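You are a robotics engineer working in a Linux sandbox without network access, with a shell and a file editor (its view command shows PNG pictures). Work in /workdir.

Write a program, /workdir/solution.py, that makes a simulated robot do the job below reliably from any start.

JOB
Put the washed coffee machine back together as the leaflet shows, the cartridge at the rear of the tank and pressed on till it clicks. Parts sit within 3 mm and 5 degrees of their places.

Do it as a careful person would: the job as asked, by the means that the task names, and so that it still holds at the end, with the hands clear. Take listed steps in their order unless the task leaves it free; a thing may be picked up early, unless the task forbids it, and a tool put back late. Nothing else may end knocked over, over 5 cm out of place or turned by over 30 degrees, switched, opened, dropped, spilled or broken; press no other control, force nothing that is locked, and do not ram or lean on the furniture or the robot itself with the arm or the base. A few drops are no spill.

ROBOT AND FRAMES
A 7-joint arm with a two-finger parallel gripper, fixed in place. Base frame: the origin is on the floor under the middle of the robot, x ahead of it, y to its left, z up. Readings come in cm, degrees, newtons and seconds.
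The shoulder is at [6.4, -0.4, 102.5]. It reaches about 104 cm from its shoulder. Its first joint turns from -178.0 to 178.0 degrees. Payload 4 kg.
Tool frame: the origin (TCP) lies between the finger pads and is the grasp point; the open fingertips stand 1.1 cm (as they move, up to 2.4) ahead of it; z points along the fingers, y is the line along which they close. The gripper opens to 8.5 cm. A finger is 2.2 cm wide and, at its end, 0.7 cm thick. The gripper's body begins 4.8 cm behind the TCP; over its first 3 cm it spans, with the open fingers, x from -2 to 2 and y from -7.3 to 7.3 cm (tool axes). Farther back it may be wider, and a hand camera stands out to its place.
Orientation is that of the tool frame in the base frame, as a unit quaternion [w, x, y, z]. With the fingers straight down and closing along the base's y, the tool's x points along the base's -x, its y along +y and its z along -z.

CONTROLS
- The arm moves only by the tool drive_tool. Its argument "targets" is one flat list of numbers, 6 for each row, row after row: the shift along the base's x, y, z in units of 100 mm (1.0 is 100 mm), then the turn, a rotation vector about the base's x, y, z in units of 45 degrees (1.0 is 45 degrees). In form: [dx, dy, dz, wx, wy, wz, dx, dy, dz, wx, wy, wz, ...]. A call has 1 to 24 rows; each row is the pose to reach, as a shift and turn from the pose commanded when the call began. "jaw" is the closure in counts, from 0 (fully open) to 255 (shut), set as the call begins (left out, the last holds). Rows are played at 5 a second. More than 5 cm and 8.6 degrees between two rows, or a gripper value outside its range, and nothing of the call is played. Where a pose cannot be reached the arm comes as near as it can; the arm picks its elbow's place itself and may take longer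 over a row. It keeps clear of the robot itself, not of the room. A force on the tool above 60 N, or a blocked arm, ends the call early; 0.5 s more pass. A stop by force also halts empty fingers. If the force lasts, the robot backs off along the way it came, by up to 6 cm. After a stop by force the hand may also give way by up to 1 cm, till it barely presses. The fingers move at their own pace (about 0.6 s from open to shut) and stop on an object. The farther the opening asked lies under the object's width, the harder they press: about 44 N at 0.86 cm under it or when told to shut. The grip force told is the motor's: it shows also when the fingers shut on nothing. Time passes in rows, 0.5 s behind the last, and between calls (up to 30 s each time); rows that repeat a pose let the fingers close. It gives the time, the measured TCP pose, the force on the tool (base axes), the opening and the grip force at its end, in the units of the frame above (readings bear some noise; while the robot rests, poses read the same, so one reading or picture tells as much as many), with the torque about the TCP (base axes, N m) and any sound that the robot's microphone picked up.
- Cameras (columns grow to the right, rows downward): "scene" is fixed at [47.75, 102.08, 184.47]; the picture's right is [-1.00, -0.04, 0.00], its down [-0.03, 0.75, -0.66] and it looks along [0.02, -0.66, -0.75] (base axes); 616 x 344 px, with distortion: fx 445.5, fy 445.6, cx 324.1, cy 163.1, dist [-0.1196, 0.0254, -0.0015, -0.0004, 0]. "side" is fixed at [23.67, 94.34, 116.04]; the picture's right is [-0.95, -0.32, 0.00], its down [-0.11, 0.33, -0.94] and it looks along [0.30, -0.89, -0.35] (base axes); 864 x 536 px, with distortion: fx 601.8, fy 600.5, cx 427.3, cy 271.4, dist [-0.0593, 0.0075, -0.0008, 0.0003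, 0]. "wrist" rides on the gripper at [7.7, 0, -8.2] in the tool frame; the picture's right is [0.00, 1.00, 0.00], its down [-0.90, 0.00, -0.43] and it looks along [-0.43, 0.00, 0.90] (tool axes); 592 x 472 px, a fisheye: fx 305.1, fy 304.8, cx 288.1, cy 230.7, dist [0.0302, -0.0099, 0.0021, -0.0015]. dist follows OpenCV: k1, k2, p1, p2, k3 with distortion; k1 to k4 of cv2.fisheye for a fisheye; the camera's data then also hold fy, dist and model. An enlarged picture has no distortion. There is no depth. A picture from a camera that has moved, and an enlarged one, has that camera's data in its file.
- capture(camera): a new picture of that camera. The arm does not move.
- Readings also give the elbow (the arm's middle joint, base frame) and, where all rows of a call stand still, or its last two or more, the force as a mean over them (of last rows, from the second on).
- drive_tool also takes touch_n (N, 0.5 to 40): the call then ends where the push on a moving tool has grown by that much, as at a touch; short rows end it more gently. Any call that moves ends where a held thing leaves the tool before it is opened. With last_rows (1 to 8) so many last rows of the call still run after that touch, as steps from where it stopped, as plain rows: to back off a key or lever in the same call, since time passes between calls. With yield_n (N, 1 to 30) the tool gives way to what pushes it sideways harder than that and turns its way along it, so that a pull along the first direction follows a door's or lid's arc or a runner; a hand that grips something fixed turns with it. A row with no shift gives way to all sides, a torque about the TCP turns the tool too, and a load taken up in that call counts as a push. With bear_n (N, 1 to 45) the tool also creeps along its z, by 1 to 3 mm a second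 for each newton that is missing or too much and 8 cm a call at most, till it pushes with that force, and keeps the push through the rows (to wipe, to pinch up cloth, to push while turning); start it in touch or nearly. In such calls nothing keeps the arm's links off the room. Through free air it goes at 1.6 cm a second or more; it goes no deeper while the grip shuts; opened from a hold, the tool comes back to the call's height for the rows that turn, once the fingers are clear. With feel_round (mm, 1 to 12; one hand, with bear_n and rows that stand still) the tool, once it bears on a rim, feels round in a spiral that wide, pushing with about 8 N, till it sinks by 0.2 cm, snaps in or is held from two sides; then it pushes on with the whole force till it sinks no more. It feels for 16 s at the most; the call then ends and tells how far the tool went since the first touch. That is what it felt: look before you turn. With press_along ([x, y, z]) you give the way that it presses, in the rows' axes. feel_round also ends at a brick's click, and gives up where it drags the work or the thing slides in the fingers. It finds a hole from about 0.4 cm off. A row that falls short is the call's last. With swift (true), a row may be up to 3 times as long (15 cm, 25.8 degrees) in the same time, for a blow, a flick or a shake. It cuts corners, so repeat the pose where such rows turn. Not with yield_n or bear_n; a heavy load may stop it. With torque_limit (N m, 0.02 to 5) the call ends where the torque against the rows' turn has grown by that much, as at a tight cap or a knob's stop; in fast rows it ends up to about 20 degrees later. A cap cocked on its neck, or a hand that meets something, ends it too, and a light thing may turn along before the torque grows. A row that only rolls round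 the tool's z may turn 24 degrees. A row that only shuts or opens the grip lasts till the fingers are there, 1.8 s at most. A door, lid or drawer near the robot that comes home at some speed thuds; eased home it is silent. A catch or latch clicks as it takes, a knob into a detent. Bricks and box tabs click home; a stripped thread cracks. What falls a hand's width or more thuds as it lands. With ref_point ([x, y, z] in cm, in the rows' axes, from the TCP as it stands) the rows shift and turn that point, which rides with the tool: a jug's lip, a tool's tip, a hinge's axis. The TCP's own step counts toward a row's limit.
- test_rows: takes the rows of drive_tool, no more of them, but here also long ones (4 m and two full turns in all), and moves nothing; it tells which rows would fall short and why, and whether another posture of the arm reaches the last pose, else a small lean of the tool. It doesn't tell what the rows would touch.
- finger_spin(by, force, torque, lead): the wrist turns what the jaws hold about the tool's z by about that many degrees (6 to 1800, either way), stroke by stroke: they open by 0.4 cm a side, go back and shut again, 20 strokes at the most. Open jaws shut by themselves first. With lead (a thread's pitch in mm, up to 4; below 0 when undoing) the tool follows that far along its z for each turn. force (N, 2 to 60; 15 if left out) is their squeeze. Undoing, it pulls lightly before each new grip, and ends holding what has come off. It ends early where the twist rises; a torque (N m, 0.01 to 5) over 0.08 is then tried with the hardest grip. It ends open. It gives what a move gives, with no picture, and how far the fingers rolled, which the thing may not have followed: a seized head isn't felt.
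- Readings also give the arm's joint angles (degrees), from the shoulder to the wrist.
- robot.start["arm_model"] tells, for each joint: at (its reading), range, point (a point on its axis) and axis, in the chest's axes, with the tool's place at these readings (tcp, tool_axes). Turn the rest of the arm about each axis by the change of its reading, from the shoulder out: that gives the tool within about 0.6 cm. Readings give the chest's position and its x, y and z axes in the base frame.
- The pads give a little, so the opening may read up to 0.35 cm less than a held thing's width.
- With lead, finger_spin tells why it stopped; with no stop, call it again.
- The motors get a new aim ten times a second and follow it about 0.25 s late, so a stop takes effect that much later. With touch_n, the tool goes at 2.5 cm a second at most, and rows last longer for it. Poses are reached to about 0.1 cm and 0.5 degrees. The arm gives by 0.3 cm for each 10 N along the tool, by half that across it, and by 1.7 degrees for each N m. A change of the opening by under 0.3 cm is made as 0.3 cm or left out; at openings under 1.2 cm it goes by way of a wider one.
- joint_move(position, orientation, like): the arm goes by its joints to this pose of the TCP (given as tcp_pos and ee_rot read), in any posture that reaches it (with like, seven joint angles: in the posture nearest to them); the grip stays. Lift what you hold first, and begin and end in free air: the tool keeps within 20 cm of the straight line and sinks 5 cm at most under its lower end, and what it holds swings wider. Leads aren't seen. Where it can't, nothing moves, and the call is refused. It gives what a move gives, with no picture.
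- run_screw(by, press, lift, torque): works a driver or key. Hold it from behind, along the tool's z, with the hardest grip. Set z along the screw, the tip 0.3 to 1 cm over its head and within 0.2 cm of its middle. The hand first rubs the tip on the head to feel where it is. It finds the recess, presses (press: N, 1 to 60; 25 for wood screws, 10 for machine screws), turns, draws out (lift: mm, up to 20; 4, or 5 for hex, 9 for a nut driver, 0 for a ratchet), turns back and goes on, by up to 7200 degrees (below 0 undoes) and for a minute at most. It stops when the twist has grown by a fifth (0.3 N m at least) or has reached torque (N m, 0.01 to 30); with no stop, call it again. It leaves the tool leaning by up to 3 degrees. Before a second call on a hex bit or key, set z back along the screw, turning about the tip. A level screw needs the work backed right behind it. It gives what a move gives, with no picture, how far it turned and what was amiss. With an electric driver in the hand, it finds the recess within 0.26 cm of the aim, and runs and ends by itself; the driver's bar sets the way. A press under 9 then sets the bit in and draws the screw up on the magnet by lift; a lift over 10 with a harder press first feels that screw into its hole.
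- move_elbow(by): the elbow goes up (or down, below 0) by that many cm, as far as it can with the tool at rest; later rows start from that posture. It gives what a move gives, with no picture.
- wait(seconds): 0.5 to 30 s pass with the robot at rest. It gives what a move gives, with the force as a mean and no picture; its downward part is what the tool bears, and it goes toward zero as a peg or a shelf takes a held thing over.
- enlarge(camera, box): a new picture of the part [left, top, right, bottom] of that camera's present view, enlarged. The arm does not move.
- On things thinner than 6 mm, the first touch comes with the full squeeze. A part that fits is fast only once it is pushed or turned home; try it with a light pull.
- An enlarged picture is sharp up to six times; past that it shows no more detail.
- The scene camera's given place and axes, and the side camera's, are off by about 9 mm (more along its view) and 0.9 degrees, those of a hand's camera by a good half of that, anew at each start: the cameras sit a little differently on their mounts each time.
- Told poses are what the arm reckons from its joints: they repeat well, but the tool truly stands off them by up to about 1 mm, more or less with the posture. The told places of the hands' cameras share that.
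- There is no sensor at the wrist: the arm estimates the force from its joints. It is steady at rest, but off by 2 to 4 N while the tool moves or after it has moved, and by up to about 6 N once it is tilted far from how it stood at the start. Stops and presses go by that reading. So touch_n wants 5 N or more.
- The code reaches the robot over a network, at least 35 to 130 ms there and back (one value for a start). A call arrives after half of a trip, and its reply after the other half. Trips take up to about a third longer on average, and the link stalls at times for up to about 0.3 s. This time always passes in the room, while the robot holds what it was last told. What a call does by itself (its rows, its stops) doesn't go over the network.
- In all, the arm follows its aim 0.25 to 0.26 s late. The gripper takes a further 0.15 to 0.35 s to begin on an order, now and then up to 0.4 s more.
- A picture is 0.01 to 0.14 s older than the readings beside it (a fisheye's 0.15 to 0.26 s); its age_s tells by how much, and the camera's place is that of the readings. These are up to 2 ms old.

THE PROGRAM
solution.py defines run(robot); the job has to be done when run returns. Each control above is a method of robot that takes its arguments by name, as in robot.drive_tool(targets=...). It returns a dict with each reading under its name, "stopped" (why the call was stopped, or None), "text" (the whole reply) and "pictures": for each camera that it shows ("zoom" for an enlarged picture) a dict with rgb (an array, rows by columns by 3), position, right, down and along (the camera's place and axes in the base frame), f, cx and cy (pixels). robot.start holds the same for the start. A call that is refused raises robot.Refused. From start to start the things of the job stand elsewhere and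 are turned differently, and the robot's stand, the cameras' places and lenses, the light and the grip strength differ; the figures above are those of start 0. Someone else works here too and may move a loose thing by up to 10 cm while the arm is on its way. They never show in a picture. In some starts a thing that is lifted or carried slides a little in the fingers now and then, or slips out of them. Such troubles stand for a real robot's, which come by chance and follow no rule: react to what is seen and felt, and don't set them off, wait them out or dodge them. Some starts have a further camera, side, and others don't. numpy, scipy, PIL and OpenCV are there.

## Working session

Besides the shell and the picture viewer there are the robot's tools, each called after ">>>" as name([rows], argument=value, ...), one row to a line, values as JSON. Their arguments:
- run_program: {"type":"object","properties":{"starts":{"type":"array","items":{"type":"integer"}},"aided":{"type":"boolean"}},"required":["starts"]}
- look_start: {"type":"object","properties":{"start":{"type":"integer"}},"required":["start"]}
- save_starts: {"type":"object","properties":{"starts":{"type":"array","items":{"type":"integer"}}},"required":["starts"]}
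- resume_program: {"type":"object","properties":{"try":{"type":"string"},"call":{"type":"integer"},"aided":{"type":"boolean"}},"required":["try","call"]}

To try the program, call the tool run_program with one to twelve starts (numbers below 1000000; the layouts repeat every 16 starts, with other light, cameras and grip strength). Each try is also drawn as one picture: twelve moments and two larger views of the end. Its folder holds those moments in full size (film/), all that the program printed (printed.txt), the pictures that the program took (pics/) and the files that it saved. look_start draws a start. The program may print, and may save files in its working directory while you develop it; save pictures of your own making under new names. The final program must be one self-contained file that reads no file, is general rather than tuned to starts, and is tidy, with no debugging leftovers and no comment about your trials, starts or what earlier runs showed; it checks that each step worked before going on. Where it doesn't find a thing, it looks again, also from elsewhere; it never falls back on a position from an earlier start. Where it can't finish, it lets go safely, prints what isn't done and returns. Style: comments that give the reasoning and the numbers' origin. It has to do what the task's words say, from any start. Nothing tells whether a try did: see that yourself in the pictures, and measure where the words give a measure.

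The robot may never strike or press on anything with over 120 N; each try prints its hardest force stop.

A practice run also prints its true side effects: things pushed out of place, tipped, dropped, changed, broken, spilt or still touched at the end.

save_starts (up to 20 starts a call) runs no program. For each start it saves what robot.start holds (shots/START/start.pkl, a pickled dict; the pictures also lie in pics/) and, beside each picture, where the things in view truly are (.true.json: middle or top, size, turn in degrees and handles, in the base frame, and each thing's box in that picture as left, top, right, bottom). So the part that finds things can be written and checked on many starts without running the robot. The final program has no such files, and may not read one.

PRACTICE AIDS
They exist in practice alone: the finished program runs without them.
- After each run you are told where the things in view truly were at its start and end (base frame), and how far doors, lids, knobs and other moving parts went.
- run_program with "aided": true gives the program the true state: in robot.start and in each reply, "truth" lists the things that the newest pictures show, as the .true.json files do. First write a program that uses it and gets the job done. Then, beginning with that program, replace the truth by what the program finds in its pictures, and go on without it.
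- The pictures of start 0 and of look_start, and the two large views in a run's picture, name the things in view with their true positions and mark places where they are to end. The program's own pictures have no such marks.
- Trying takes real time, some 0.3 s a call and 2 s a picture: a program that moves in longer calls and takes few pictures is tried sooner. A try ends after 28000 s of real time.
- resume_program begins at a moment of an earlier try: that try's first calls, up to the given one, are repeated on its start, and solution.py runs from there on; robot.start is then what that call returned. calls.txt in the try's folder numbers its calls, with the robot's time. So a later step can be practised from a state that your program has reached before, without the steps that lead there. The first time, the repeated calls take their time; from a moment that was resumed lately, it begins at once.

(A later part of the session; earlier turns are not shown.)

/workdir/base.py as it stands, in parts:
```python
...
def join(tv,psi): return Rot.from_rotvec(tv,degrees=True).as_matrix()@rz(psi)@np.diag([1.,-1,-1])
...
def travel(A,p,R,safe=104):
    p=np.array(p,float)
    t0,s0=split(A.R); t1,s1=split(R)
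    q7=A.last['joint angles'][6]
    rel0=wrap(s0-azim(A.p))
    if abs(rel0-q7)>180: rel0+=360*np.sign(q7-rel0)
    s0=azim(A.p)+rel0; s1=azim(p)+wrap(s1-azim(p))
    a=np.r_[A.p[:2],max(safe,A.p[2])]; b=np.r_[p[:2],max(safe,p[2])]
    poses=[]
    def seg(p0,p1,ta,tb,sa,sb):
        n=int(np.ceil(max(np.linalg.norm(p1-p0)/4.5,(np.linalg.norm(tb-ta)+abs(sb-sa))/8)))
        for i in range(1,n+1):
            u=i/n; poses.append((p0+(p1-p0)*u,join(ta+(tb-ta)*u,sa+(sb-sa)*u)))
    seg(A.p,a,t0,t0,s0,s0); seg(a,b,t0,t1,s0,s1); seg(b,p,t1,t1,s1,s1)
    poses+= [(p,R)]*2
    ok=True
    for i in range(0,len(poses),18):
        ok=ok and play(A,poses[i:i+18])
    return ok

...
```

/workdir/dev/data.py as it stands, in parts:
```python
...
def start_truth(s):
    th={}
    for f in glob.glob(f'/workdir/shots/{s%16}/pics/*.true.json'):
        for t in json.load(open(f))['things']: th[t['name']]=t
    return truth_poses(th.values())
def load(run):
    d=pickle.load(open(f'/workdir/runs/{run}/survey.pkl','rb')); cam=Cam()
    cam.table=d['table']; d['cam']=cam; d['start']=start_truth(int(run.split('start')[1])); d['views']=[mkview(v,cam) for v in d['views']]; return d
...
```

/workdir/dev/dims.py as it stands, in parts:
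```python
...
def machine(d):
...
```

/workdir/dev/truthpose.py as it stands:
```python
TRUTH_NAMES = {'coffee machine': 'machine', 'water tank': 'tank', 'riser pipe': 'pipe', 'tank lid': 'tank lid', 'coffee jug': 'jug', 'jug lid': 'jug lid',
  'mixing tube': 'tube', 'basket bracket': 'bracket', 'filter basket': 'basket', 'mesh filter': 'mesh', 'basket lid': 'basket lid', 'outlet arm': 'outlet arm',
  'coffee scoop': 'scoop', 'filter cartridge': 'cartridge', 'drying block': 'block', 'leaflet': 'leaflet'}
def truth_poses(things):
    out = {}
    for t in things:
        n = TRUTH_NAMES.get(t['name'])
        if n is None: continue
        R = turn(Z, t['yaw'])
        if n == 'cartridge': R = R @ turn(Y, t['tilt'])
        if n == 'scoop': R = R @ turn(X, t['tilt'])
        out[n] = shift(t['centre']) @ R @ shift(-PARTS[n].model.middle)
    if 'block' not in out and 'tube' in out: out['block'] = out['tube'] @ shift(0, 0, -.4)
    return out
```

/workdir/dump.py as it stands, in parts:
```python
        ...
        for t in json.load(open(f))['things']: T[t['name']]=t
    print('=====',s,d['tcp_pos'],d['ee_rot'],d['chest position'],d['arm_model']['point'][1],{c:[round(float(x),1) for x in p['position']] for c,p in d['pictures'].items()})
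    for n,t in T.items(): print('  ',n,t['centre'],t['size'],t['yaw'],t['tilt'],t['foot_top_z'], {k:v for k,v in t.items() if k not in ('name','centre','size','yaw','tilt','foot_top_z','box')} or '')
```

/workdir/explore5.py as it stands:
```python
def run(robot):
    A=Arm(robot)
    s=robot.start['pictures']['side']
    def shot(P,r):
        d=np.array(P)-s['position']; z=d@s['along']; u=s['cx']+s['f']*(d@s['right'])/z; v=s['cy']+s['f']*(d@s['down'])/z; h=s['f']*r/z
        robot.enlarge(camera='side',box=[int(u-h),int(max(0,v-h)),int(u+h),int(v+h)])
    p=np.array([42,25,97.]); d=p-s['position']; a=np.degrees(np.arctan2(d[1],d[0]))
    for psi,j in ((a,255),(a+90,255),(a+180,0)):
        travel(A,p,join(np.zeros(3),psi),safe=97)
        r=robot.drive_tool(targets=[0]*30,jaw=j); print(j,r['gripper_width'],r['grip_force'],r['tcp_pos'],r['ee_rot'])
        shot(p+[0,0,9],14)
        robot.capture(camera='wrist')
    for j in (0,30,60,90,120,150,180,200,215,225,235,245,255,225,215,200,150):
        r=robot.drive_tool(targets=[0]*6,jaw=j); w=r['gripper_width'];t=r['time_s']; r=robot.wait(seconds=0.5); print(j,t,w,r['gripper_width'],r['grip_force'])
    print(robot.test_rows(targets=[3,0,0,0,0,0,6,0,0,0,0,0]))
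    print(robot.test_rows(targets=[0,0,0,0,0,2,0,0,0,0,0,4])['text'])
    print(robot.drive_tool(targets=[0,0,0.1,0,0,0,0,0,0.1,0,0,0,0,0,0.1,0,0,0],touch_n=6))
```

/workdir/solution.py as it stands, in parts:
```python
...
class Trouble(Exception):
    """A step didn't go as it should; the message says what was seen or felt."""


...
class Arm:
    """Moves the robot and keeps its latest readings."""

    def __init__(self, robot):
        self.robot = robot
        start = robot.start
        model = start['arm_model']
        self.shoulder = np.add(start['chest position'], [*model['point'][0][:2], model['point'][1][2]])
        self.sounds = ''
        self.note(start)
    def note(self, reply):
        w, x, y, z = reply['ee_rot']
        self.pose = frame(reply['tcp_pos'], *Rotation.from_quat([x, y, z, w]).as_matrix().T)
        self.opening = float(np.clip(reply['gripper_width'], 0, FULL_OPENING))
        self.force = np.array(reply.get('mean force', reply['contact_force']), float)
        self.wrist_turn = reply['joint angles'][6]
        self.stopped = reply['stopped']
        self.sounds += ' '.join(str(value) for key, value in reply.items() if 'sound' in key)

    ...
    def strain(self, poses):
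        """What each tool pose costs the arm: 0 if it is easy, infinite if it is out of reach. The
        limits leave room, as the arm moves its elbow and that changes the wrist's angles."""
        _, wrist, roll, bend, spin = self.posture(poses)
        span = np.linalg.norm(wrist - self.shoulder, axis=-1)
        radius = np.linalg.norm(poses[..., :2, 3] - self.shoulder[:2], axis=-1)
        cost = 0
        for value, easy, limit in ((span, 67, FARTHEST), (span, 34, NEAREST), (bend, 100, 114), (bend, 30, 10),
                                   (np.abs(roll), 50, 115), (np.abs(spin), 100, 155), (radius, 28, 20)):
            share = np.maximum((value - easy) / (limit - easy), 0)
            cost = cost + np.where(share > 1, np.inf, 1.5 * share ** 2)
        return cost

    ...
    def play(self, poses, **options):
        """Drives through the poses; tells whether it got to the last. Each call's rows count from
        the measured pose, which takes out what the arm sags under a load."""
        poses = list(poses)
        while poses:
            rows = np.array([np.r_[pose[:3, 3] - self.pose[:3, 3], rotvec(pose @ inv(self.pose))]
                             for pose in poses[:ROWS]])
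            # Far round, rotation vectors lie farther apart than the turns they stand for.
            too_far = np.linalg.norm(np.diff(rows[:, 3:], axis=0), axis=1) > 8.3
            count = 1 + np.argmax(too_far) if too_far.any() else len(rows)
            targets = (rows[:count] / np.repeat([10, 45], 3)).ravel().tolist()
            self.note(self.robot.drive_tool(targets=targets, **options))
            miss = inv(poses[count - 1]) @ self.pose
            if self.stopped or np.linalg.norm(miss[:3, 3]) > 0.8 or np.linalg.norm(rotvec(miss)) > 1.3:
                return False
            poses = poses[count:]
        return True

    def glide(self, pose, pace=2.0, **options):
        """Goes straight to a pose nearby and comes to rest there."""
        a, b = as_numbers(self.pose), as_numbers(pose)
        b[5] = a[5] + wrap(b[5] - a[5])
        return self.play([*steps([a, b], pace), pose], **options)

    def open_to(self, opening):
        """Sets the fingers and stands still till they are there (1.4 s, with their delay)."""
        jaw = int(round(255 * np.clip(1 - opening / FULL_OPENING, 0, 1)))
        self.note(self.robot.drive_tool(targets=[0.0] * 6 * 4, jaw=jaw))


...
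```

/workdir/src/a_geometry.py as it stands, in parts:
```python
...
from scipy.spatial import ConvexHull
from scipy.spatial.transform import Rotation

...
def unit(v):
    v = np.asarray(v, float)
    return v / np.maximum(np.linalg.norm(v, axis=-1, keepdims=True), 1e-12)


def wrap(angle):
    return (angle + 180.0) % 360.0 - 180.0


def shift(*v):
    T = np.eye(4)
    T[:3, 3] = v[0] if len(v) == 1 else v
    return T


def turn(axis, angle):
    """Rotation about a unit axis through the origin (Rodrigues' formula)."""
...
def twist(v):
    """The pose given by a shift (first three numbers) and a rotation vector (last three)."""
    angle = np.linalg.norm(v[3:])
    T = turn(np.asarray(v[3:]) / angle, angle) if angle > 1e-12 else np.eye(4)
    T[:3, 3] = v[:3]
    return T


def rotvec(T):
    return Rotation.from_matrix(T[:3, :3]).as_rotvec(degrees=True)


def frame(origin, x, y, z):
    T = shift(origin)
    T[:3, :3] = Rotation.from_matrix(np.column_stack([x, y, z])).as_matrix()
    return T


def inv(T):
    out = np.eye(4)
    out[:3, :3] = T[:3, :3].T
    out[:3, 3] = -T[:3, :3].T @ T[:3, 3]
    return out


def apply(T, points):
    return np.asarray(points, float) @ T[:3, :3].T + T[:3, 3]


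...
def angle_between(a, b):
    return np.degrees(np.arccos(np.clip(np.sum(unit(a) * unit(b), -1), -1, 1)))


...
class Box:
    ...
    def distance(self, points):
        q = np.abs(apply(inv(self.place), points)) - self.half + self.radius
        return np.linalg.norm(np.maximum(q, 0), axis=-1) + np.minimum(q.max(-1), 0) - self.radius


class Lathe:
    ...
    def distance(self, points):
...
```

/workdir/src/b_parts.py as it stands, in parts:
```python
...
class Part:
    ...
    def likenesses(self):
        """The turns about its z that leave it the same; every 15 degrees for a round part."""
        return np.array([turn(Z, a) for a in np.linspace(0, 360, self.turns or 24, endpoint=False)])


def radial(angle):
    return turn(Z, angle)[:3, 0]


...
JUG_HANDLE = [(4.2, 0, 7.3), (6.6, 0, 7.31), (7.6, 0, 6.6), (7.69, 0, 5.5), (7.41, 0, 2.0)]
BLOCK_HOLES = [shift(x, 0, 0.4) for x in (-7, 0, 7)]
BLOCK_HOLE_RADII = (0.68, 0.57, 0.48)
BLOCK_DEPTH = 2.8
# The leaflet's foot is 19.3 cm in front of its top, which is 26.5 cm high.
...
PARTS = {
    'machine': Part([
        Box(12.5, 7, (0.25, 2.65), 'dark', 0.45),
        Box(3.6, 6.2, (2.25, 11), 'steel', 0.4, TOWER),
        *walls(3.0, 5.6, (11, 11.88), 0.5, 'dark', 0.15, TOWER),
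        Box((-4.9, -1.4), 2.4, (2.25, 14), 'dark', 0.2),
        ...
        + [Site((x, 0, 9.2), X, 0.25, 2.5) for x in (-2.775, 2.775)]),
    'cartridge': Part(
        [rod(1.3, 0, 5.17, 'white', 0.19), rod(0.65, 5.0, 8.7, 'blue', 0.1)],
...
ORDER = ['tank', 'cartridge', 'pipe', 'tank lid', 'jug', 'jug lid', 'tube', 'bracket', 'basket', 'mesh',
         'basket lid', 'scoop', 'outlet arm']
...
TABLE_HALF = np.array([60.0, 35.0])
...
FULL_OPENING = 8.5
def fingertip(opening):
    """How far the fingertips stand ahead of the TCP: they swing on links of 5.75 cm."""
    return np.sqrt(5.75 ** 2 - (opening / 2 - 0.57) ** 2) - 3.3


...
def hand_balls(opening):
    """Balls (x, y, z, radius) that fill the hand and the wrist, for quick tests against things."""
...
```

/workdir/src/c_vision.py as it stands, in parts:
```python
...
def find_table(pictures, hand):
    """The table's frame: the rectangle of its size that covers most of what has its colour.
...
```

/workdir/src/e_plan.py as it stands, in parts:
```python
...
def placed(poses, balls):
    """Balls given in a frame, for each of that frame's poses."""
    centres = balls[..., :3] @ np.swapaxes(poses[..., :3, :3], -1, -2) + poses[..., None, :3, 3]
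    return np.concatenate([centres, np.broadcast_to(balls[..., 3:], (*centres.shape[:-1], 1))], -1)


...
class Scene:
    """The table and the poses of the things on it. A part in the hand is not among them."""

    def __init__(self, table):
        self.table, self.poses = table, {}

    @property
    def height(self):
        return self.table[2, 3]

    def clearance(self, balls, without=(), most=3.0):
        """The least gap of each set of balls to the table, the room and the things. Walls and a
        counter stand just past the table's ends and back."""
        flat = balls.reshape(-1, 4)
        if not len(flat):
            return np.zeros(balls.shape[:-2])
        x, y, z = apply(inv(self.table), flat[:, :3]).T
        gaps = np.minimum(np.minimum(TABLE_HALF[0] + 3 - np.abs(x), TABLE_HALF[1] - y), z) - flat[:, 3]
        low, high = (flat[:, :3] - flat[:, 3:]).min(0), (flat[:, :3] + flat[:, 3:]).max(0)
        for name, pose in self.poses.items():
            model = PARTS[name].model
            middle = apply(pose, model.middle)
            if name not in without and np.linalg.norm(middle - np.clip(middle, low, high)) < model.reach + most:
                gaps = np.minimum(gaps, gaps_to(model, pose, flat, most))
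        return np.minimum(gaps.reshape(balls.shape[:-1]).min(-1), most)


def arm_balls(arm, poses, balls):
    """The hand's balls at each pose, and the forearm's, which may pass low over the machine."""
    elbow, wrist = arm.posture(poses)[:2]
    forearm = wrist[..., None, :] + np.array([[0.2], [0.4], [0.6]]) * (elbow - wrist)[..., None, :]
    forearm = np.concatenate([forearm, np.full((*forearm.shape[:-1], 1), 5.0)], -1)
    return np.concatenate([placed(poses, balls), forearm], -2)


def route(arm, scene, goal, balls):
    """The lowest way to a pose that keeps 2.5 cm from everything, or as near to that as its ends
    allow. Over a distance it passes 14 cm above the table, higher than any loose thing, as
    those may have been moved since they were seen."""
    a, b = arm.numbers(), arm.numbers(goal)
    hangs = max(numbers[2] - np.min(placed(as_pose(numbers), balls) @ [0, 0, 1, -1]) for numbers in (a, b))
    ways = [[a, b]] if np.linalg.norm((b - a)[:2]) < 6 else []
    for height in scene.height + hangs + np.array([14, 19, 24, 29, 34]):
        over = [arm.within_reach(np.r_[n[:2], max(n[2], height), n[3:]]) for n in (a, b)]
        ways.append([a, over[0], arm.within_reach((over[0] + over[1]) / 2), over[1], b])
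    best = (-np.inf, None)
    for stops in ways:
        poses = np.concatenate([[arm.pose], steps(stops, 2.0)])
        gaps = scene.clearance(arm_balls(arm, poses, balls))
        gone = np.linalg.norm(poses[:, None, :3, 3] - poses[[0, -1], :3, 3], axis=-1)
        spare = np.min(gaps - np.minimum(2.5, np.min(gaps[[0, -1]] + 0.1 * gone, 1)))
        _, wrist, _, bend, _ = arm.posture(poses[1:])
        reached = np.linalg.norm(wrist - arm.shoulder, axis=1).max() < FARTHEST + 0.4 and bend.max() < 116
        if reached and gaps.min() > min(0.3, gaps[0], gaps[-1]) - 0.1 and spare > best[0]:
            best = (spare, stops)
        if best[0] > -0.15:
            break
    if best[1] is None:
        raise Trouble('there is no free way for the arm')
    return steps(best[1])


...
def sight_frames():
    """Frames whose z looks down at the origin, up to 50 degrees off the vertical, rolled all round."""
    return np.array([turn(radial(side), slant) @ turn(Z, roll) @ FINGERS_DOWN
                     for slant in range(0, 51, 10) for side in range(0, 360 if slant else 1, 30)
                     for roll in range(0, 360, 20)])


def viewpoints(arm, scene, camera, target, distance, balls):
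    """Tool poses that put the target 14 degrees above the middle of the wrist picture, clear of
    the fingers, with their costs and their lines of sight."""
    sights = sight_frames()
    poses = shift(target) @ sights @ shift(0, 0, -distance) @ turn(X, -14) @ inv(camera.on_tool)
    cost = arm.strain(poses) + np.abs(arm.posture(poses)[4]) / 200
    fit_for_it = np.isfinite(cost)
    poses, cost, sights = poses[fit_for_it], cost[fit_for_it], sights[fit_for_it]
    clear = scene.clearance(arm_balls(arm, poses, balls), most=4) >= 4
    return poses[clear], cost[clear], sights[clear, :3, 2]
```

```bash
cd /workdir && cp -r src /tmp/src_ctx2 && cat > src/d_arm.py <<'EOF'
from c_vision import *


# ----------------------------------------------------------------------------------------
# The arm.
# ----------------------------------------------------------------------------------------
class Trouble(Exception):
    """A step didn't go as it should; the message says what was seen or felt."""


# Shoulder to elbow, elbow to wrist and wrist to TCP, from the robot's arm model.
UPPER_ARM, FOREARM, HAND = 42.08, 31.43, 30.95
# The wrist is kept 0.9 cm short of the stretched arm and 3 cm short of the folded one.
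FARTHEST, NEAREST = 72.6, 27.5
# A row may take 5 cm and 8.6 degrees; a call 24 rows.
ROW_CM, ROW_DEGREES, ROWS = 4.0, 7.0, 24
FINGERS_DOWN = turn(X, 180)


def line(a, b, count=20):
    """Poses along the straight way from a to b."""
    spin = rotvec(b @ inv(a))
    return np.array([shift(a[:3, 3] + u * (b - a)[:3, 3]) @ twist(np.r_[0, 0, 0, u * spin]) @ shift(-a[:3, 3]) @ a
                     for u in np.linspace(0, 1, count)])


def paced(way, pace=ROW_CM):
    """Rows along a way of closely spaced poses. It starts and ends with a half step, so that
    corners aren't cut and a held part isn't jerked."""
    turns = Rotation.from_matrix(way[:, :3, :3])
    lengths = np.maximum(np.linalg.norm(np.diff(way[:, :3, 3], axis=0), axis=1) / pace,
                         np.degrees((turns[1:] * turns[:-1].inv()).magnitude()) / ROW_DEGREES) + 1e-6
    gone = np.r_[0, np.cumsum(lengths)]
    count = int(np.ceil(gone[-1]))
    marks = np.r_[(np.arange(count) + 0.5) / count, 1] * gone[-1]
    rows = np.tile(np.eye(4), (len(marks), 1, 1))
    rows[:, :3, :3] = Slerp(gone, turns)(marks).as_matrix()
    rows[:, :3, 3] = np.column_stack([np.interp(marks, gone, way[:, k, 3]) for k in range(3)])
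    return rows


def elbow_up(wrist):
    """For wrist points, from the shoulder: the elbow, the forearm's direction and the elbow's axis."""
    span = np.linalg.norm(wrist, axis=-1, keepdims=True)
    out = wrist / span
    side = unit(np.cross(Z, out))
    ahead = (UPPER_ARM ** 2 - FOREARM ** 2 + span ** 2) / (2 * span)
    elbow = ahead * out + np.sqrt(np.maximum(UPPER_ARM ** 2 - ahead ** 2, 0)) * np.cross(out, side)
    return elbow, unit(wrist - elbow), side


class Arm:
    """Moves the robot and keeps its latest readings."""

    def __init__(self, robot):
        self.robot = robot
        start = robot.start
        model = start['arm_model']
        self.shoulder = np.add(start['chest position'], [*model['point'][0][:2], model['point'][1][2]])
        self.clicks = 0
        self.note(start)

    def note(self, reply):
        w, x, y, z = reply['ee_rot']
        self.pose = frame(reply['tcp_pos'], *Rotation.from_quat([x, y, z, w]).as_matrix().T)
        self.opening = float(np.clip(reply['gripper_width'], 0, FULL_OPENING))
        self.force = np.array(reply.get('mean force', reply['contact_force']), float)
        self.angles, self.elbow, self.stopped = reply['joint angles'], reply['elbow'], reply['stopped']
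        self.clicks += any('click' in str(value) for key, value in reply.items() if 'sound' in key)

    # ------------------------------------------------------------------ reach
    def wrist(self, poses):
        return poses[..., :3, 3] - HAND * poses[..., :3, 2] - self.shoulder

    def posture(self, poses):
        """Tool poses as the arm has them with its elbow up: the wrist's bearing, radius and height
        from the shoulder, and its roll, bend and spin (the last three joints). The arm's limits
        are plain bounds on these, so it can follow any straight line between two postures."""
        x, z, wrist = poses[..., :3, 0], poses[..., :3, 2], self.wrist(poses)
        _, fore, side = elbow_up(wrist)
        hinge = unit(np.cross(fore, z))

        def angle(a, b, c):
            return np.degrees(np.arctan2(np.sum(a * b, -1), np.sum(a * c, -1)))

        return np.stack([angle(wrist, Y, X), np.linalg.norm(wrist[..., :2], axis=-1), wrist[..., 2],
                         angle(hinge, np.cross(fore, side), side), angle(z, np.cross(hinge, fore), fore),
                         angle(x, hinge, np.cross(z, hinge))], -1)

    def pose_of(self, posture):
        bearing, radius, height, roll, bend, spin = posture
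        wrist = radius * radial(bearing) + height * Z
        _, fore, side = elbow_up(wrist)
        hinge = apply(turn(fore, roll), side)
        z = apply(turn(hinge, bend), fore)
        x = apply(turn(z, -spin), np.cross(z, hinge))
        return frame(self.shoulder + wrist + HAND * z, x, np.cross(z, x), z)

    def strain(self, poses):
        """What each tool pose costs the arm: 0 if it is easy, infinite if it is out of reach. The
        limits leave room, as the arm moves its elbow and that changes the wrist's angles."""
        _, radius, height, roll, bend, spin = np.moveaxis(self.posture(poses), -1, 0)
        span = np.hypot(radius, height)
        out = np.linalg.norm(poses[..., :2, 3] - self.shoulder[:2], axis=-1)
        cost = 0
        for value, easy, limit in ((span, 67, FARTHEST), (span, 34, NEAREST), (bend, 100, 114), (bend, 30, 12),
                                   (np.abs(roll), 50, 115), (np.abs(spin), 100, 155), (out, 28, 20), (radius, 28, 20)):
            share = np.maximum((value - easy) / (limit - easy), 0)
            cost = cost + np.where(share > 1, np.inf, 1.5 * share ** 2)
        return cost

    def within_reach(self, pose):
        """The pose moved level as far as the wrist needs to reach it, and leaning out if that
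        would bend the wrist too far."""
        _, radius, height = self.posture(pose)[:3]
        limits = np.sqrt(np.maximum(np.array([NEAREST + 1, FARTHEST - 0.2]) ** 2 - height ** 2, 20 ** 2))
        moved = shift(self.wrist(pose) * [1, 1, 0] * (np.clip(radius, *limits) / radius - 1)) @ pose
        return self.pose_of(np.minimum(self.posture(moved), [999, 999, 999, 999, 114, 999]))

    # ------------------------------------------------------------------ moves
    def play(self, poses, **options):
        """Drives through the poses; tells whether it got to the last. Each call's rows count from
        the measured pose, which takes out what the arm sags under a load."""
        poses = list(poses)
        while poses:
            rows = np.array([np.r_[pose[:3, 3] - self.pose[:3, 3], rotvec(pose @ inv(self.pose))]
                             for pose in poses[:ROWS]])
            # Far round, rotation vectors lie farther apart than the turns they stand for.
            too_far = np.linalg.norm(np.diff(rows[:, 3:], axis=0), axis=1) > 8.3
            count = 1 + np.argmax(too_far) if too_far.any() else len(rows)
            targets = (rows[:count] / np.repeat([10, 45], 3)).ravel().tolist()
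            self.note(self.robot.drive_tool(targets=targets, **options))
            miss = inv(poses[count - 1]) @ self.pose
            if self.stopped or np.linalg.norm(miss[:3, 3]) > 0.8 or np.linalg.norm(rotvec(miss)) > 1.3:
                return False
            poses = poses[count:]
        return True

    def glide(self, pose, pace=2.0, **options):
        """Goes straight to a pose nearby and comes to rest there."""
        return self.play([*paced(line(self.pose, pose, 2), pace), pose], **options)

    def open_to(self, opening):
        """Sets the fingers and stands still till they are there (1.4 s, with their delay)."""
        jaw = int(round(255 * np.clip(1 - opening / FULL_OPENING, 0, 1)))
        self.note(self.robot.drive_tool(targets=[0.0] * 6 * 5, jaw=jaw))

    def elbow_off(self):
        """How far the elbow is from its highest place, for which all the moves are worked out."""
        return np.linalg.norm(self.shoulder + elbow_up(self.wrist(self.pose))[0] - self.elbow)

    def raise_elbow(self):
        self.note(self.robot.move_elbow(by=40))

    def unwind(self, pose):
        """Goes to a pose in free air by the joints, ending with the elbow up and nothing twisted."""
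        bearing, _, _, roll, bend, spin = self.posture(pose)
        elbow, fore, _ = elbow_up(self.wrist(pose))
        like = [bearing, angle_between(elbow, Z), 0, angle_between(elbow, fore), roll, bend, spin]
        self.note(self.robot.joint_move(position=pose[:3, 3].tolist(), like=[float(angle) for angle in like],
                                        orientation=np.roll(Rotation.from_matrix(pose[:3, :3]).as_quat(), 1).tolist()))
EOF
sed -i 's/from scipy.spatial.transform import Rotation/from scipy.spatial.transform import Rotation, Slerp/' src/a_geometry.py
cat > src/e_scene.py <<'EOF'
from d_arm import *


# ----------------------------------------------------------------------------------------
# Where things are, and ways between them.
# ----------------------------------------------------------------------------------------
def placed(poses, balls):
    """Balls given in a frame, for each of that frame's poses."""
    centres = balls[..., :3] @ np.swapaxes(poses[..., :3, :3], -1, -2) + poses[..., None, :3, 3]
    return np.concatenate([centres, np.broadcast_to(balls[..., 3:], (*centres.shape[:-1], 1))], -1)


def gaps_to(model, pose, balls, most):
    """How far each ball is from a thing; no more is told than `most`."""
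    gaps = np.full(balls.shape[:-1], float(most))
    local = apply(inv(pose), balls[..., :3])
    outside = np.abs(local - model.middle) - model.half
    near = np.maximum(np.maximum(outside[..., 0], outside[..., 1]), outside[..., 2]) - balls[..., 3] < most
    gaps[near] = np.minimum(model.distance(local[near]) - balls[..., 3][near], most)
    return gaps


class Scene:
    """The table and the poses of the things on it. A part in the hand is not among them.
    `bases` tells for parts in the machine or the block which of the two they are in."""

    def __init__(self, table):
        self.table, self.poses, self.bases = table, {}, {}

    @property
    def height(self):
        return self.table[2, 3]

    def group(self, name):
        """A thing and the parts that are in it."""
        return [name] + [part for part, base in self.bases.items() if base == name]

    def bodies(self, names=None, without=()):
        return [(PARTS[name].model, self.poses[name]) for name in (self.poses if names is None else names)
                if name not in without]

    def move(self, name, motion):
        for part in self.group(name):
            self.poses[part] = motion @ self.poses[part]

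    def remove(self, name):
        self.bases.pop(name, None)
        return self.poses.pop(name, None)

    def clearance(self, balls, without=(), most=3.0, table_spare=0.0):
        """The least gap of each set of balls to the table, the room and the things. Walls and a
        counter stand just past the table's ends and back."""
        if not balls.size:
            return np.zeros(balls.shape[:-2])
        x, y, z = np.moveaxis(apply(inv(self.table), balls[..., :3]), -1, 0)
        room = np.minimum(TABLE_HALF[0] - np.abs(x), TABLE_HALF[1] - y) - balls[..., 3]
        gaps = np.minimum(room, (z - balls[..., 3]) * (1 + table_spare))
        flat = balls.reshape(-1, 4)
        low, high = (flat[:, :3] - flat[:, 3:]).min(0), (flat[:, :3] + flat[:, 3:]).max(0)
        for model, pose in self.bodies(without=without):
            middle = apply(pose, model.middle)
            if np.linalg.norm(middle - np.clip(middle, low, high)) < model.reach + most:
                gaps = np.minimum(gaps, gaps_to(model, pose, balls, most))
        return np.minimum(gaps.min(-1), most)


def arm_balls(arm, poses, balls):
    """The hand's balls at each pose, and the forearm's, which may pass low over the machine."""
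    wrist = arm.wrist(poses)[..., None, :]
    forearm = arm.shoulder + wrist + np.array([[0.2], [0.4], [0.6]]) * (elbow_up(wrist)[0] - wrist)
    forearm = np.concatenate([forearm, np.full((*forearm.shape[:-1], 1), 5.0)], -1)
    return np.concatenate([placed(poses, balls), forearm], -2)


def route(arm, scene, goal, balls):
    """Rows for the lowest way to a pose that keeps 2.5 cm from everything, or as near to that as
    its ends allow. Over a distance it passes 14 cm above the table, higher than any loose thing,
    as those may have been moved since they were seen."""
    ends = np.array([arm.pose, goal])
    lowest = (placed(ends, balls) @ [0, 0, 1, -1]).min(1)

    def rise(pose, by):
        return np.array([arm.within_reach(shift(0, 0, h) @ pose) if h else pose for h in np.linspace(0, max(by, 0), 8)])

    def swing(a, b):
        a, b = arm.posture(a), arm.posture(b)
        a[5] = arm.angles[6] + wrap(a[5] - arm.angles[6])
        return np.array([arm.pose_of(posture) for posture in np.linspace(a, b, 30)])

    near = np.linalg.norm((goal - arm.pose)[:2, 3]) < 6
    best = (-np.inf, None)
    for height in [0] * bool(near) + list(scene.height + np.arange(14, 45, 5)):
        up, down = rise(ends[0], height - lowest[0]), rise(ends[1], height - lowest[1])[::-1]
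        legs = [up, swing(up[-1], down[0]), down]
        poses = np.concatenate([ends[:1], *[paced(leg, 2.0) for leg in legs]])
        around = arm_balls(arm, poses, balls)
        gaps = scene.clearance(around)
        gone = np.linalg.norm(poses[:, None, :3, 3] - ends[:, :3, 3], axis=-1)
        spare = np.min(gaps - np.minimum(2.5, np.min(gaps[[0, -1]] + 0.1 * gone, 1)))
        sag = scene.height + 13 - (placed(legs[1], balls) @ [0, 0, 1, -1]).min()
        spare -= 0.1 * max(sag, 0) * (not near)
        if gaps.min() > min(0.3, gaps[0], gaps[-1]) - 0.1 and spare > best[0]:
            best = (spare, legs)
        if best[0] > -0.15:
            break
    if best[1] is None:
        raise Trouble('there is no free way for the arm')
    return np.concatenate([paced(leg) for leg in best[1] if not np.allclose(leg[0], leg[-1], atol=1e-3)] + [ends[1:]])


@functools.lru_cache(maxsize=None)
def sight_frames():
    """Frames whose z looks down at the origin, up to 50 degrees off the vertical, rolled all round."""
    return np.array([turn(radial(side), slant) @ turn(Z, roll) @ FINGERS_DOWN
                     for slant in range(0, 51, 10) for side in range(0, 360 if slant else 1, 30)
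                     for roll in range(0, 360, 20)])


def viewpoints(arm, scene, camera, target, distance, balls):
    """Tool poses that put the target 14 degrees above the middle of the wrist picture, clear of
    the fingers, with their costs and their lines of sight."""
    sights = sight_frames()
    poses = shift(target) @ sights @ shift(0, 0, -distance) @ turn(X, -14) @ inv(camera.on_tool)
    cost = arm.strain(poses) + np.abs(arm.posture(poses)[:, 5]) / 200
    fit_for_it = np.isfinite(cost)
    poses, cost, sights = poses[fit_for_it], cost[fit_for_it], sights[fit_for_it]
    clear = scene.clearance(arm_balls(arm, poses, balls), most=4) >= 4
    return poses[clear], cost[clear], sights[clear, :3, 2]
EOF
rm src/e_plan.py
cat > src/f_plan.py <<'EOF'
from e_scene import *


# ----------------------------------------------------------------------------------------
# Choosing grips. A part has to be held in a way that suits both where it lies and where it is
# to go. Where there is none, it is set down on the way and taken again.
# ----------------------------------------------------------------------------------------
# The open fingers stand this far off each side of a part: three times the cameras' usual error.
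GAP = 0.5
# The hand comes in along its fingers from this far, where the camera sees past their tips.
APPROACH = 6.0
# How far the fingertips pass a site, how far it is off the pads' middle line, and the cost of that.
BITES = [(2.0, 0, 0), (1.3, 0, 0.1), (0.8, 0, 0.3), (0.5, 0, 0.7),
         (0.8, 0.5, 0.7), (0.8, -0.5, 0.7), (0.45, 0.6, 1.3), (0.45, -0.6, 1.3)]
# Setting a part down and taking it again costs as much as a poor grip.
REGRIP = 3.0


def opened(width):
    return min(round(width + 2 * GAP, 1), FULL_OPENING)


def hands(openings):
    """The hand's balls for each of these openings."""
    return np.array([hand_balls(round(float(opening), 1)) for opening in openings])


@functools.lru_cache(maxsize=None)
def grips(name):
    """All the ways to hold a part: tool poses in its frame, their widths and their costs."""
    part, found = PARTS[name], []
    for site in part.sites:
        z = unit(np.cross(site.across, np.cross(-Z if abs(site.across[2]) < 0.9 else X, site.across)))
        poses, costs = zip(*[(frame(site.point, np.cross(y, z), y, z) @ turn(Y, lean)
                              @ shift(side, 0, bite - fingertip(site.width)), site.cost + cost)
                             for y in (site.across, -site.across) for lean in range(0, 360, 10)
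                             for bite, side, cost in BITES])
        poses, costs = np.array(poses), np.array(costs)
        # Nothing but the pads may touch the part, neither on the way in nor while they shut.
        for opening, back in [(site.width + 0.4, 0)] + [(opened(site.width), back) for back in (0, 1.5, 3, APPROACH)]:
            balls = placed(poses @ shift(0, 0, -back), hand_balls(round(opening, 1)))
            free = gaps_to(part.model, np.eye(4), balls, 0.3).min(-1) > (0.25 if back else 0.1)
            poses, costs = poses[free], costs[free]
        found.append((poses, np.full(len(poses), site.width), costs))
    return [np.concatenate(column) for column in zip(*found)]


class Station:
    """A place for a part, in its `base` or on the table; it comes in straight down by `depth`.
    `cost` holds what each grip (a column) costs there in each way that the hand may stand (a
    row). At first that is only the strain on the arm; `check` adds the nearness of other things."""

    def __init__(self, planner, pose, base=None, depth=0.0):
        self.planner, self.pose, self.base, self.depth = planner, pose, base, depth
        self.ways = [(pose @ likeness, roll) for likeness in planner.part.likenesses() for roll in planner.rolls]
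        tools = np.array([self.tool(way, slice(None)) for way in range(len(self.ways))])
        _, _, up = np.moveaxis(tools[..., 2, :3], -1, 0)
        tips = tools[..., 2, 3] + up * fingertip(planner.widths) - 1.1 * np.abs(tools[..., 2, 0])
        likely = (up < 0.1) & (tips > planner.scene.height + 0.1)
        tools, arm = tools[likely], planner.arm
        self.cost = np.full(likely.shape, np.inf, np.float32)
        # An upright hand sees and feels best.
        self.cost[likely] = (np.max([arm.strain(poses) for poses in (tools, *self.ends(tools))], 0)
                             + (angle_between(tools[:, :3, 2], -Z) / 60) ** 2)
        self.cost += np.array([[(roll / 6) ** 2] for _, roll in self.ways])
        self.checked = ~np.isfinite(self.cost).any(0)

    def tool(self, way, grip):
        pose, roll = self.ways[way]
        return pose @ self.planner.grips[grip] @ shift(0, 0, 1.5) @ turn(X, roll) @ shift(0, 0, -1.5)

    def ends(self, tools):
        """Where the hand is before it comes in empty, and before it comes in with the part."""
        return tools @ shift(0, 0, -APPROACH), shift(0, 0, self.depth + 1.2) @ tools

    def check(self, chosen):
        planner = self.planner
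        ways, columns = np.nonzero(np.isfinite(self.cost[:, chosen]))
        columns = chosen[columns]
        tools = np.array([self.tool(way, grip) for way, grip in zip(ways, columns)])
        shut, wide = hands(planner.widths[columns]), hands(map(opened, planner.widths[columns]))
        back, above = self.ends(tools)
        gaps = np.full(len(tools), 1.5)
        for poses, balls in ((tools, wide), (tools, shut), (tools @ shift(0, 0, -2), wide), (back, wide),
                             (shift(0, 0, self.depth / 2) @ tools, shut), (above, shut)):
            free = gaps > 0.2
            # The table is flat and its height is known well, so the hand may go nearer to it.
            gaps[free] = np.minimum(gaps[free], planner.scene.clearance(
                arm_balls(planner.arm, poses[free], balls[free]), [planner.name], 1.5, table_spare=0.6))
        self.cost[ways, columns] += np.where(gaps > 0.2, 2 * (1 - gaps / 1.5) ** 2, np.inf)
        self.checked[chosen] = True


class Planner:
    """Finds the cheapest way to get a part to its seat, from where it lies or, with `held` (the
    tool's pose in its frame, and the width), from the hand."""

    def __init__(self, arm, scene, name, held=None):
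        self.arm, self.scene, self.name, self.part, self.held = arm, scene, name, PARTS[name], held
        self.grips, self.widths, self.costs = grips(name)
        if held:
            self.grips, self.widths, self.costs = (
                np.concatenate([[own], rest]) for own, rest in zip((*held, 0), grips(name)))

    def next_step(self, seat, to_seat=True):
        """The station that the hand goes to next, the part's pose and the tool's there, and the
        grip's width. Without `to_seat` a held part is set down in any case."""
        # Rolling the hand about its x gains reach, but the part has to tip as it is taken or let go.
        for self.rolls in ([0], [0, -7, 7, -14, 14]):
            start = None if self.held else Station(self, self.scene.poses[self.name], depth=self.present_depth())
            goal = Station(self, seat, 'machine', self.part.depth)
            best = self.cheapest(start, goal, []) if to_seat else (np.inf, None)
            if best[0] > 2.5 * REGRIP:
                best = min(best, self.cheapest(start, goal, self.stopovers(), to_seat), key=lambda plan: plan[0])
            if np.isfinite(best[0]):
                self.total, self.path = best
                station, grip = self.path[0]
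                way = station.cost[:, grip].argmin()
                return station, station.ways[way][0], station.tool(way, grip), self.widths[grip]
        raise Trouble(f'no grip gets the {self.name} to its place')

    def present_depth(self):
        return {'machine': self.part.depth, 'block': BLOCK_DEPTH, None: 0.0}[self.scene.bases.get(self.name)]

    def stopovers(self):
        """Free places on the table in easy reach, and the holes in the block that suit the part."""
        scene, part = self.scene, self.part
        x, y = np.meshgrid(np.arange(-46, 47, 2.0), np.arange(-28, 15, 2.0))
        spots = apply(scene.table, np.column_stack([x.ravel(), y.ravel(), np.ones(x.size)]))
        radius = np.linalg.norm(spots[:, :2] - self.arm.shoulder[:2], axis=1)
        room = np.full(len(spots), 14.0)
        for model, pose in scene.bodies(without=[self.name]):
            room = np.minimum(room, gaps_to(model, pose, np.column_stack([spots, 0 * radius]), 14))
        merit = np.where(room > np.linalg.norm(part.model.half[:2]) + 2.5, room - np.abs(radius - 50) / 3, -np.inf)
        stations = []
        for _ in range(4):
            if not np.isfinite(merit.max()):
                break
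            spot = spots[merit.argmax()] - Z
            for rest in part.rests[:1 + (self.name == 'cartridge')]:
                turns = part.turns if abs(rest[2, 2]) > 0.99 else 1
                if room[merit.argmax()] > np.abs(apply(rest, part.model.points)[:, :2]).max() + 2.5:
                    stations += [Station(self, shift(spot) @ turn(Z, yaw) @ rest)
                                 for yaw in (np.arange(0, 360 / turns, 45) if turns else [0])]
            merit[np.linalg.norm(spots - spot, axis=1) < 12] = -np.inf
        if self.name in BLOCK_HOLES and 'block' in scene.poses:
            stations += [Station(self, scene.poses['block'] @ BLOCK_HOLES[self.name] @ turn(Z, yaw), 'block', BLOCK_DEPTH)
                         for yaw in (range(0, 360, 30) if part.turns else [0])]
        return stations

    def cheapest(self, start, goal, stopovers, to_seat=True):
        """The cost and the (station, grip) steps of the best plan with up to two stopovers. Plans
        are made on what is known, and what they rely on is then checked, till one holds."""
        stations = [goal, *stopovers] + [start] * (not self.held)
        first = np.where(np.arange(len(self.grips)) == 0, 0, np.inf)

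        def row(station):
            # Unchecked grips are expected to cost a little more, or all would be checked in turn.
            return station.cost.min(0) + 0.7 * ~station.checked

        table = np.array([row(station) for station in stations])
        between = slice(1, 1 + len(stopovers))
        while True:
            # onward[n][s, g]: the cost from bringing the part to station s in grip g, with n stopovers left.
            onward = []
            left = np.r_[0, np.full(len(stopovers), np.inf)]
            for _ in range(3):
                onward.append(table[:len(left)] + self.costs + left[:, None])
                left[1:] = REGRIP + (table[between] + onward[-1].min(0)).min(1)
            if not to_seat:
                onward[-1][0] = np.inf
            path, through = [], []
            here, taking = start, (first if self.held else table[-1])
            total = np.min(taking + onward[-1].min(0))
            if not np.isfinite(total):
                return np.inf, None
            for ahead in onward[::-1]:
                costs = taking + ahead
                index, grip = np.unravel_index(costs.argmin(), costs.shape)
                for station in filter(None, (here, stations[index])):
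                    path.append((station, grip))
                    through.append(costs[index])
                here, taking = stations[index], table[index]
                if here is goal:
                    break
            if all(station.checked[grip] for station, grip in path):
                return total, path
            for (station, grip), costs in zip(path, through):
                if not station.checked[grip]:
                    order = np.argsort(costs)
                    station.check(order[~station.checked[order] & np.isfinite(costs[order])][:16])
                    table[stations.index(station)] = row(station)
EOF
python3 - <<'EOF'
import re
p='/workdir/src/b_parts.py'; s=open(p).read()
s=s.replace("""BLOCK_HOLES = [shift(x, 0, 0.4) for x in (-7, 0, 7)]
BLOCK_HOLE_RADII = (0.68, 0.57, 0.48)
""","""# The drying block has a hole each for the pipe, the tube and the scoop's handle.
BLOCK_HOLES = {'pipe': shift(-7, 0, 0.4), 'tube': shift(0, 0, 0.4), 'scoop': shift(7, 0, 0.4)}
""")
open(p,'w').write(s)
EOF
cat > dev/t_plan.py <<'EOF'
from data import *
from f_plan import *
class R: pass
def setup(s, move=None):
    r=R(); r.start=pickle.load(open(f'/workdir/shots/{s}/start.pkl','rb')); arm=Arm(r)
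    pics=r.start['pictures']; scene=Scene(find_table([pics['scene'],pics['wrist']],arm.pose[:3,3]))
    scene.poses=start_truth(s); scene.bases={'pipe':'block','tube':'block'}
    scene.poses.setdefault('leaflet', scene.table@shift(22,20,0))
    if move is not None: scene.poses['machine']=shift(*move[:2],0)@scene.poses['machine']@turn(Z,move[2])
    return arm,scene
def describe(pl):
    out=[]
    for st,g in pl.path:
        w=st.cost[:,g].argmin(); T=st.tool(w,g)
        out.append(f"{st.base or 't'}[{angle_between(T[:3,2],-Z):.0f}{'r%d'%st.ways[w][1] if st.ways[w][1] else ''} c{st.cost[w,g]:.1f}]")
    gs=[g for _,g in pl.path[::2]]
    return ' '.join(out)+' grips '+' '.join(f'w{pl.widths[g]:.1f}/c{pl.costs[g]:.1f}' for g in gs)
if __name__=='__main__':
    t=time.time(); print({n:len(grips(n)[0]) for n in ORDER}, time.time()-t)
    for s in map(int,sys.argv[1:]):
        arm,scene=setup(s); print('=====',s,[n for n in PARTS if n not in scene.poses])
        for n in ORDER:
            if n not in scene.poses: continue
            t=time.time(); seat=scene.poses['machine']@PARTS[n].seat
            pl=Planner(arm,scene,n)
            try: pl.next_step(seat); print(f'  {n:11s} {pl.total:5.1f} {time.time()-t:4.1f}s',describe(pl))
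            except Trouble as e: print('  FAIL',e,round(time.time()-t,1))
            scene.remove(n); scene.poses[n]=seat; scene.bases[n]='machine'
EOF
cd dev && python3 t_plan.py 0 3
```

```text
{'tank': 2256, 'cartridge': 1878, 'pipe': 1530, 'tank lid': 706, 'jug': 1958, 'jug lid': 864, 'tube': 930, 'bracket': 2348, 'basket': 102, 'mesh': 794, 'basket lid': 688, 'scoop': 4856, 'outlet arm': 1713} 5.145327091217041
===== 0 []
  tank          0.2  0.0s t[20 c0.1] machine[20 c0.1] grips w5.8/c0.0
  FAIL no grip gets the cartridge to its place 24.6
  pipe          0.4  0.2s t[10 c0.0] machine[10 c0.3] grips w1.2/c0.1
  tank lid      0.6  0.0s t[10 c0.0] machine[10 c0.3] grips w1.2/c0.3
  jug           0.5  0.0s t[10 c0.0] machine[10 c0.0] grips w7.5/c0.4
  jug lid       1.7  0.3s t[20 c0.1] machine[20 c0.3] grips w3.2/c1.3
  FAIL no grip gets the tube to its place 19.1
  bracket       1.2  0.0s t[0 c0.0] machine[0 c1.1] grips w3.8/c0.1
  basket        0.1  0.2s t[10 c0.0] machine[10 c0.0] grips w0.5/c0.0
  mesh          0.1  0.3s t[0 c0.0] machine[0 c0.1] grips w1.4/c0.0
  basket lid    0.0  0.2s t[0 c0.0] machine[0 c0.0] grips w2.4/c0.0
  FAIL no grip gets the scoop to its place 3.4
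  outlet arm    0.2  0.0s t[0 c0.1] machine[0 c0.0] grips w2.0/c0.1
===== 3 []
  tank          0.1  0.0s t[10 c0.0] machine[10 c0.0] grips w5.8/c0.0
  FAIL no grip gets the cartridge to its place 21.5
  pipe          0.8  0.2s t[20 c0.1] machine[20 c0.6] grips w1.2/c0.1
  tank lid      0.6  0.0s t[10 c0.0] machine[10 c0.3] grips w1.2/c0.3
  jug           2.3  0.1s t[20 c1.3] machine[20 c0.4] grips w7.5/c0.6
  jug lid       3.4  0.2s t[50 c1.1] machine[50 c1.0] grips w3.2/c1.3
  FAIL no grip gets the tube to its place 17.4
  bracket       3.1  0.1s t[10 c0.0] machine[10 c2.4] grips w3.8/c0.7
  basket        0.1  0.1s t[10 c0.0] machine[10 c0.0] grips w0.5/c0.0
  mesh          0.5  0.2s t[20 c0.1] machine[20 c0.3] grips w1.4/c0.1
  basket lid    0.6  0.1s t[30 c0.3] machine[30 c0.2] grips w2.4/c0.1
  scoop        15.9  0.7s t[50 c3.5] block[40 c2.5] block[50 c1.8] machine[50 c2.1] grips w0.8/c1.3 w0.8/c1.8
  outlet arm    1.5  0.0s t[30 c0.3] machine[30 c0.8] grips w2.0/c0.3
```

```bash
cd /workdir/dev && cat > t_dbg.py <<'EOF'
from t_plan import *
s=int(sys.argv[1]); name=sys.argv[2]
arm,scene=setup(s)
for n in ORDER[:ORDER.index(name)]:
    scene.remove(n); scene.poses[n]=scene.poses['machine']@PARTS[n].seat; scene.bases[n]='machine'
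pl=Planner(arm,scene,name); pl.rolls=[0]
def show(label,st):
    print(label,'optimistic',np.isfinite(st.cost).any(0).sum(),end=' ')
    opt=st.cost.copy()
    st.check(np.flatnonzero(~st.checked)); m=st.cost.min(0); print('checked',np.isfinite(m).sum())
    G=pl.grips; lean=np.round(angle_between(G[:,:3,2],-Z))
    print('   ',{int(l):round(float((m+pl.costs)[lean==l].min()),1) for l in np.unique(lean) if np.isfinite(m[lean==l].min())})
    if not np.isfinite(m).any():
        w,g=np.unravel_index((opt+pl.costs).argmin(),opt.shape); T=st.tool(w,g)
        for nm in scene.poses:
            print('      ',nm,[round(float(gaps_to(PARTS[nm].model,scene.poses[nm],arm_balls(arm,T,hand_balls(round(o,1))),3).min()),2) for o in (pl.widths[g],opened(pl.widths[g]))],end='')
        print()
    return m
a=show('start',Station(pl,scene.poses[name],depth=pl.present_depth()))
b=show('goal',Station(pl,scene.poses['machine']@PARTS[name].seat,'machine',PARTS[name].depth))
print('both',np.isfinite(a+b).sum())
for st in pl.stopovers()[::4]:
    print(st.base,st.pose[:3,3],st.pose[:3,2]); c=show('  stop',st); print('   with start',np.isfinite(a+c).sum(),'with goal',np.isfinite(b+c).sum())
EOF
python3 t_dbg.py 0 tube | head -8; python3 t_dbg.py 0 cartridge | head -20;  python3 t_dbg.py 0 scoop | tail -30
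```

```text
start optimistic 460 checked 332
    {0: 0.0, 10: 0.0, 20: 0.1, 30: 0.2, 40: 0.4, 50: 0.7, 60: 1.0, 70: 1.4, 80: 2.7, 90: 7.7}
goal optimistic 460 checked 0
    {}
       machine [3.0, 3.0]       tube [3.0, 3.0]       bracket [3.0, 3.0]       basket [3.0, 3.0]       mesh [3.0, 3.0]       basket lid [3.0, 3.0]       outlet arm [3.0, 3.0]       scoop [3.0, 3.0]       block [3.0, 3.0]       leaflet [3.0, 3.0]       tank [1.06, 1.06]       cartridge [3.0, 3.0]       pipe [2.8, 2.8]       tank lid [0.89, 0.89]       jug [0.9, 0.97]       jug lid [-0.48, -0.23]
both 0
None [60.75 27.03 74.48] [0.99 0.1  0.08]
  stop optimistic 524 checked 58
start optimistic 1348 checked 502
    {50: 5.7, 60: 2.0, 70: 1.3, 80: 1.0, 90: 0.7, 100: 1.0, 110: 1.3, 120: 1.7, 130: 2.6, 140: 2.9}
goal optimistic 1118 checked 0
    {}
       machine [1.27, 0.93]       pipe [3.0, 3.0]       tank lid [3.0, 3.0]       jug [3.0, 3.0]       jug lid [3.0, 3.0]       tube [3.0, 3.0]       bracket [3.0, 3.0]       basket [3.0, 3.0]       mesh [3.0, 3.0]       basket lid [3.0, 3.0]       outlet arm [3.0, 3.0]       scoop [3.0, 3.0]       cartridge [3.0, 3.0]       block [3.0, 3.0]       leaflet [3.0, 3.0]       tank [-0.91, -0.74]
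both 0
None [ 36.07 -47.69  75.29] [1.  0.1 0. ]
  stop optimistic 1328 checked 438
    {50: 3.1, 60: 2.1, 70: 1.8, 80: 1.3, 90: 0.9, 100: 1.3, 110: 1.8, 120: 2.0, 130: 2.4, 140: 2.9, 150: 4.0, 160: 5.1}
   with start 380 with goal 0
None [ 44.67 -47.18  75.29] [-1.  -0.1  0. ]
  stop optimistic 1458 checked 464
    {20: 5.1, 30: 3.9, 40: 2.6, 50: 2.3, 60: 2.0, 70: 1.8, 80: 1.3, 90: 0.9, 100: 1.3, 110: 1.8, 120: 2.3, 130: 2.6, 140: 5.0}
   with start 368 with goal 0
None [ 40.37 -47.44  74.  ] [0. 0. 1.]
  stop optimistic 1118 checked 784
    {0: 0.0, 10: 0.0, 20: 0.1, 30: 0.2, 40: 0.4, 50: 0.7, 60: 1.4, 70: 1.9, 80: 3.4}
   with start 50 with goal 0
None [64.09 21.03 75.29] [-0.77  0.63  0.  ]
  stop optimistic 1426 checked 312
    {40: 4.4, 50: 3.8, 60: 3.0, 70: 2.4, 80: 1.9, 90: 1.4, 100: 1.9}
   with start 12 with goal 0
None [ 45.34 -14.94  74.9 ] [ 0. -1. -0.]
  stop optimistic 930 checked 56
    {40: 3.1, 50: 2.9, 60: 2.6, 70: 2.3, 80: 1.9, 90: 1.4, 100: 2.0, 110: 2.3, 120: 2.6, 130: 3.0, 140: 3.3}
   with start 12 with goal 0
None [ 45.34 -24.24  74.9 ] [ 0.  1. -0.]
  stop optimistic 671 checked 58
    {40: 3.3, 50: 3.0, 60: 2.7, 70: 2.3, 80: 2.0, 90: 1.4, 100: 1.9, 110: 2.3, 120: 2.6, 130: 2.9, 140: 3.1, 150: 4.9}
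   with start 12 with goal 0
None [ 57.13 -21.36  74.9 ] [ 0. -1. -0.]
  stop optimistic 719 checked 47
    {50: 4.2, 60: 2.7, 70: 2.3, 80: 1.9, 90: 1.4, 100: 1.9, 110: 2.3, 120: 2.7}
   with start 12 with goal 0
None [ 57.13 -30.66  74.9 ] [ 0.  1. -0.]
  stop optimistic 499 checked 47
    {60: 2.6, 70: 2.3, 80: 1.9, 90: 1.4, 100: 1.9, 110: 2.3, 120: 2.7, 130: 4.3}
   with start 12 with goal 0
block [48.5 20.5 74.4] [0. 0. 1.]
  stop optimistic 652 checked 299
    {0: 0.5, 10: 0.5, 20: 0.6, 30: 0.8, 40: 0.9, 50: 1.2, 60: 1.7, 70: 3.0, 90: 7.8}
   with start 0 with goal 0
block [48.5 20.5 74.4] [0. 0. 1.]
  stop optimistic 719 checked 272
    {0: 0.5, 10: 0.5, 20: 0.6, 30: 0.8, 40: 1.4, 50: 1.7, 60: 1.9, 70: 2.4, 80: 3.7}
   with start 0 with goal 0
block [48.5 20.5 74.4] [0. 0. 1.]
  stop optimistic 698 checked 291
    {0: 0.5, 10: 0.5, 20: 0.6, 30: 0.8, 40: 1.1, 50: 1.5, 60: 1.9, 70: 2.3, 80: 3.0}
   with start 0 with goal 0
```

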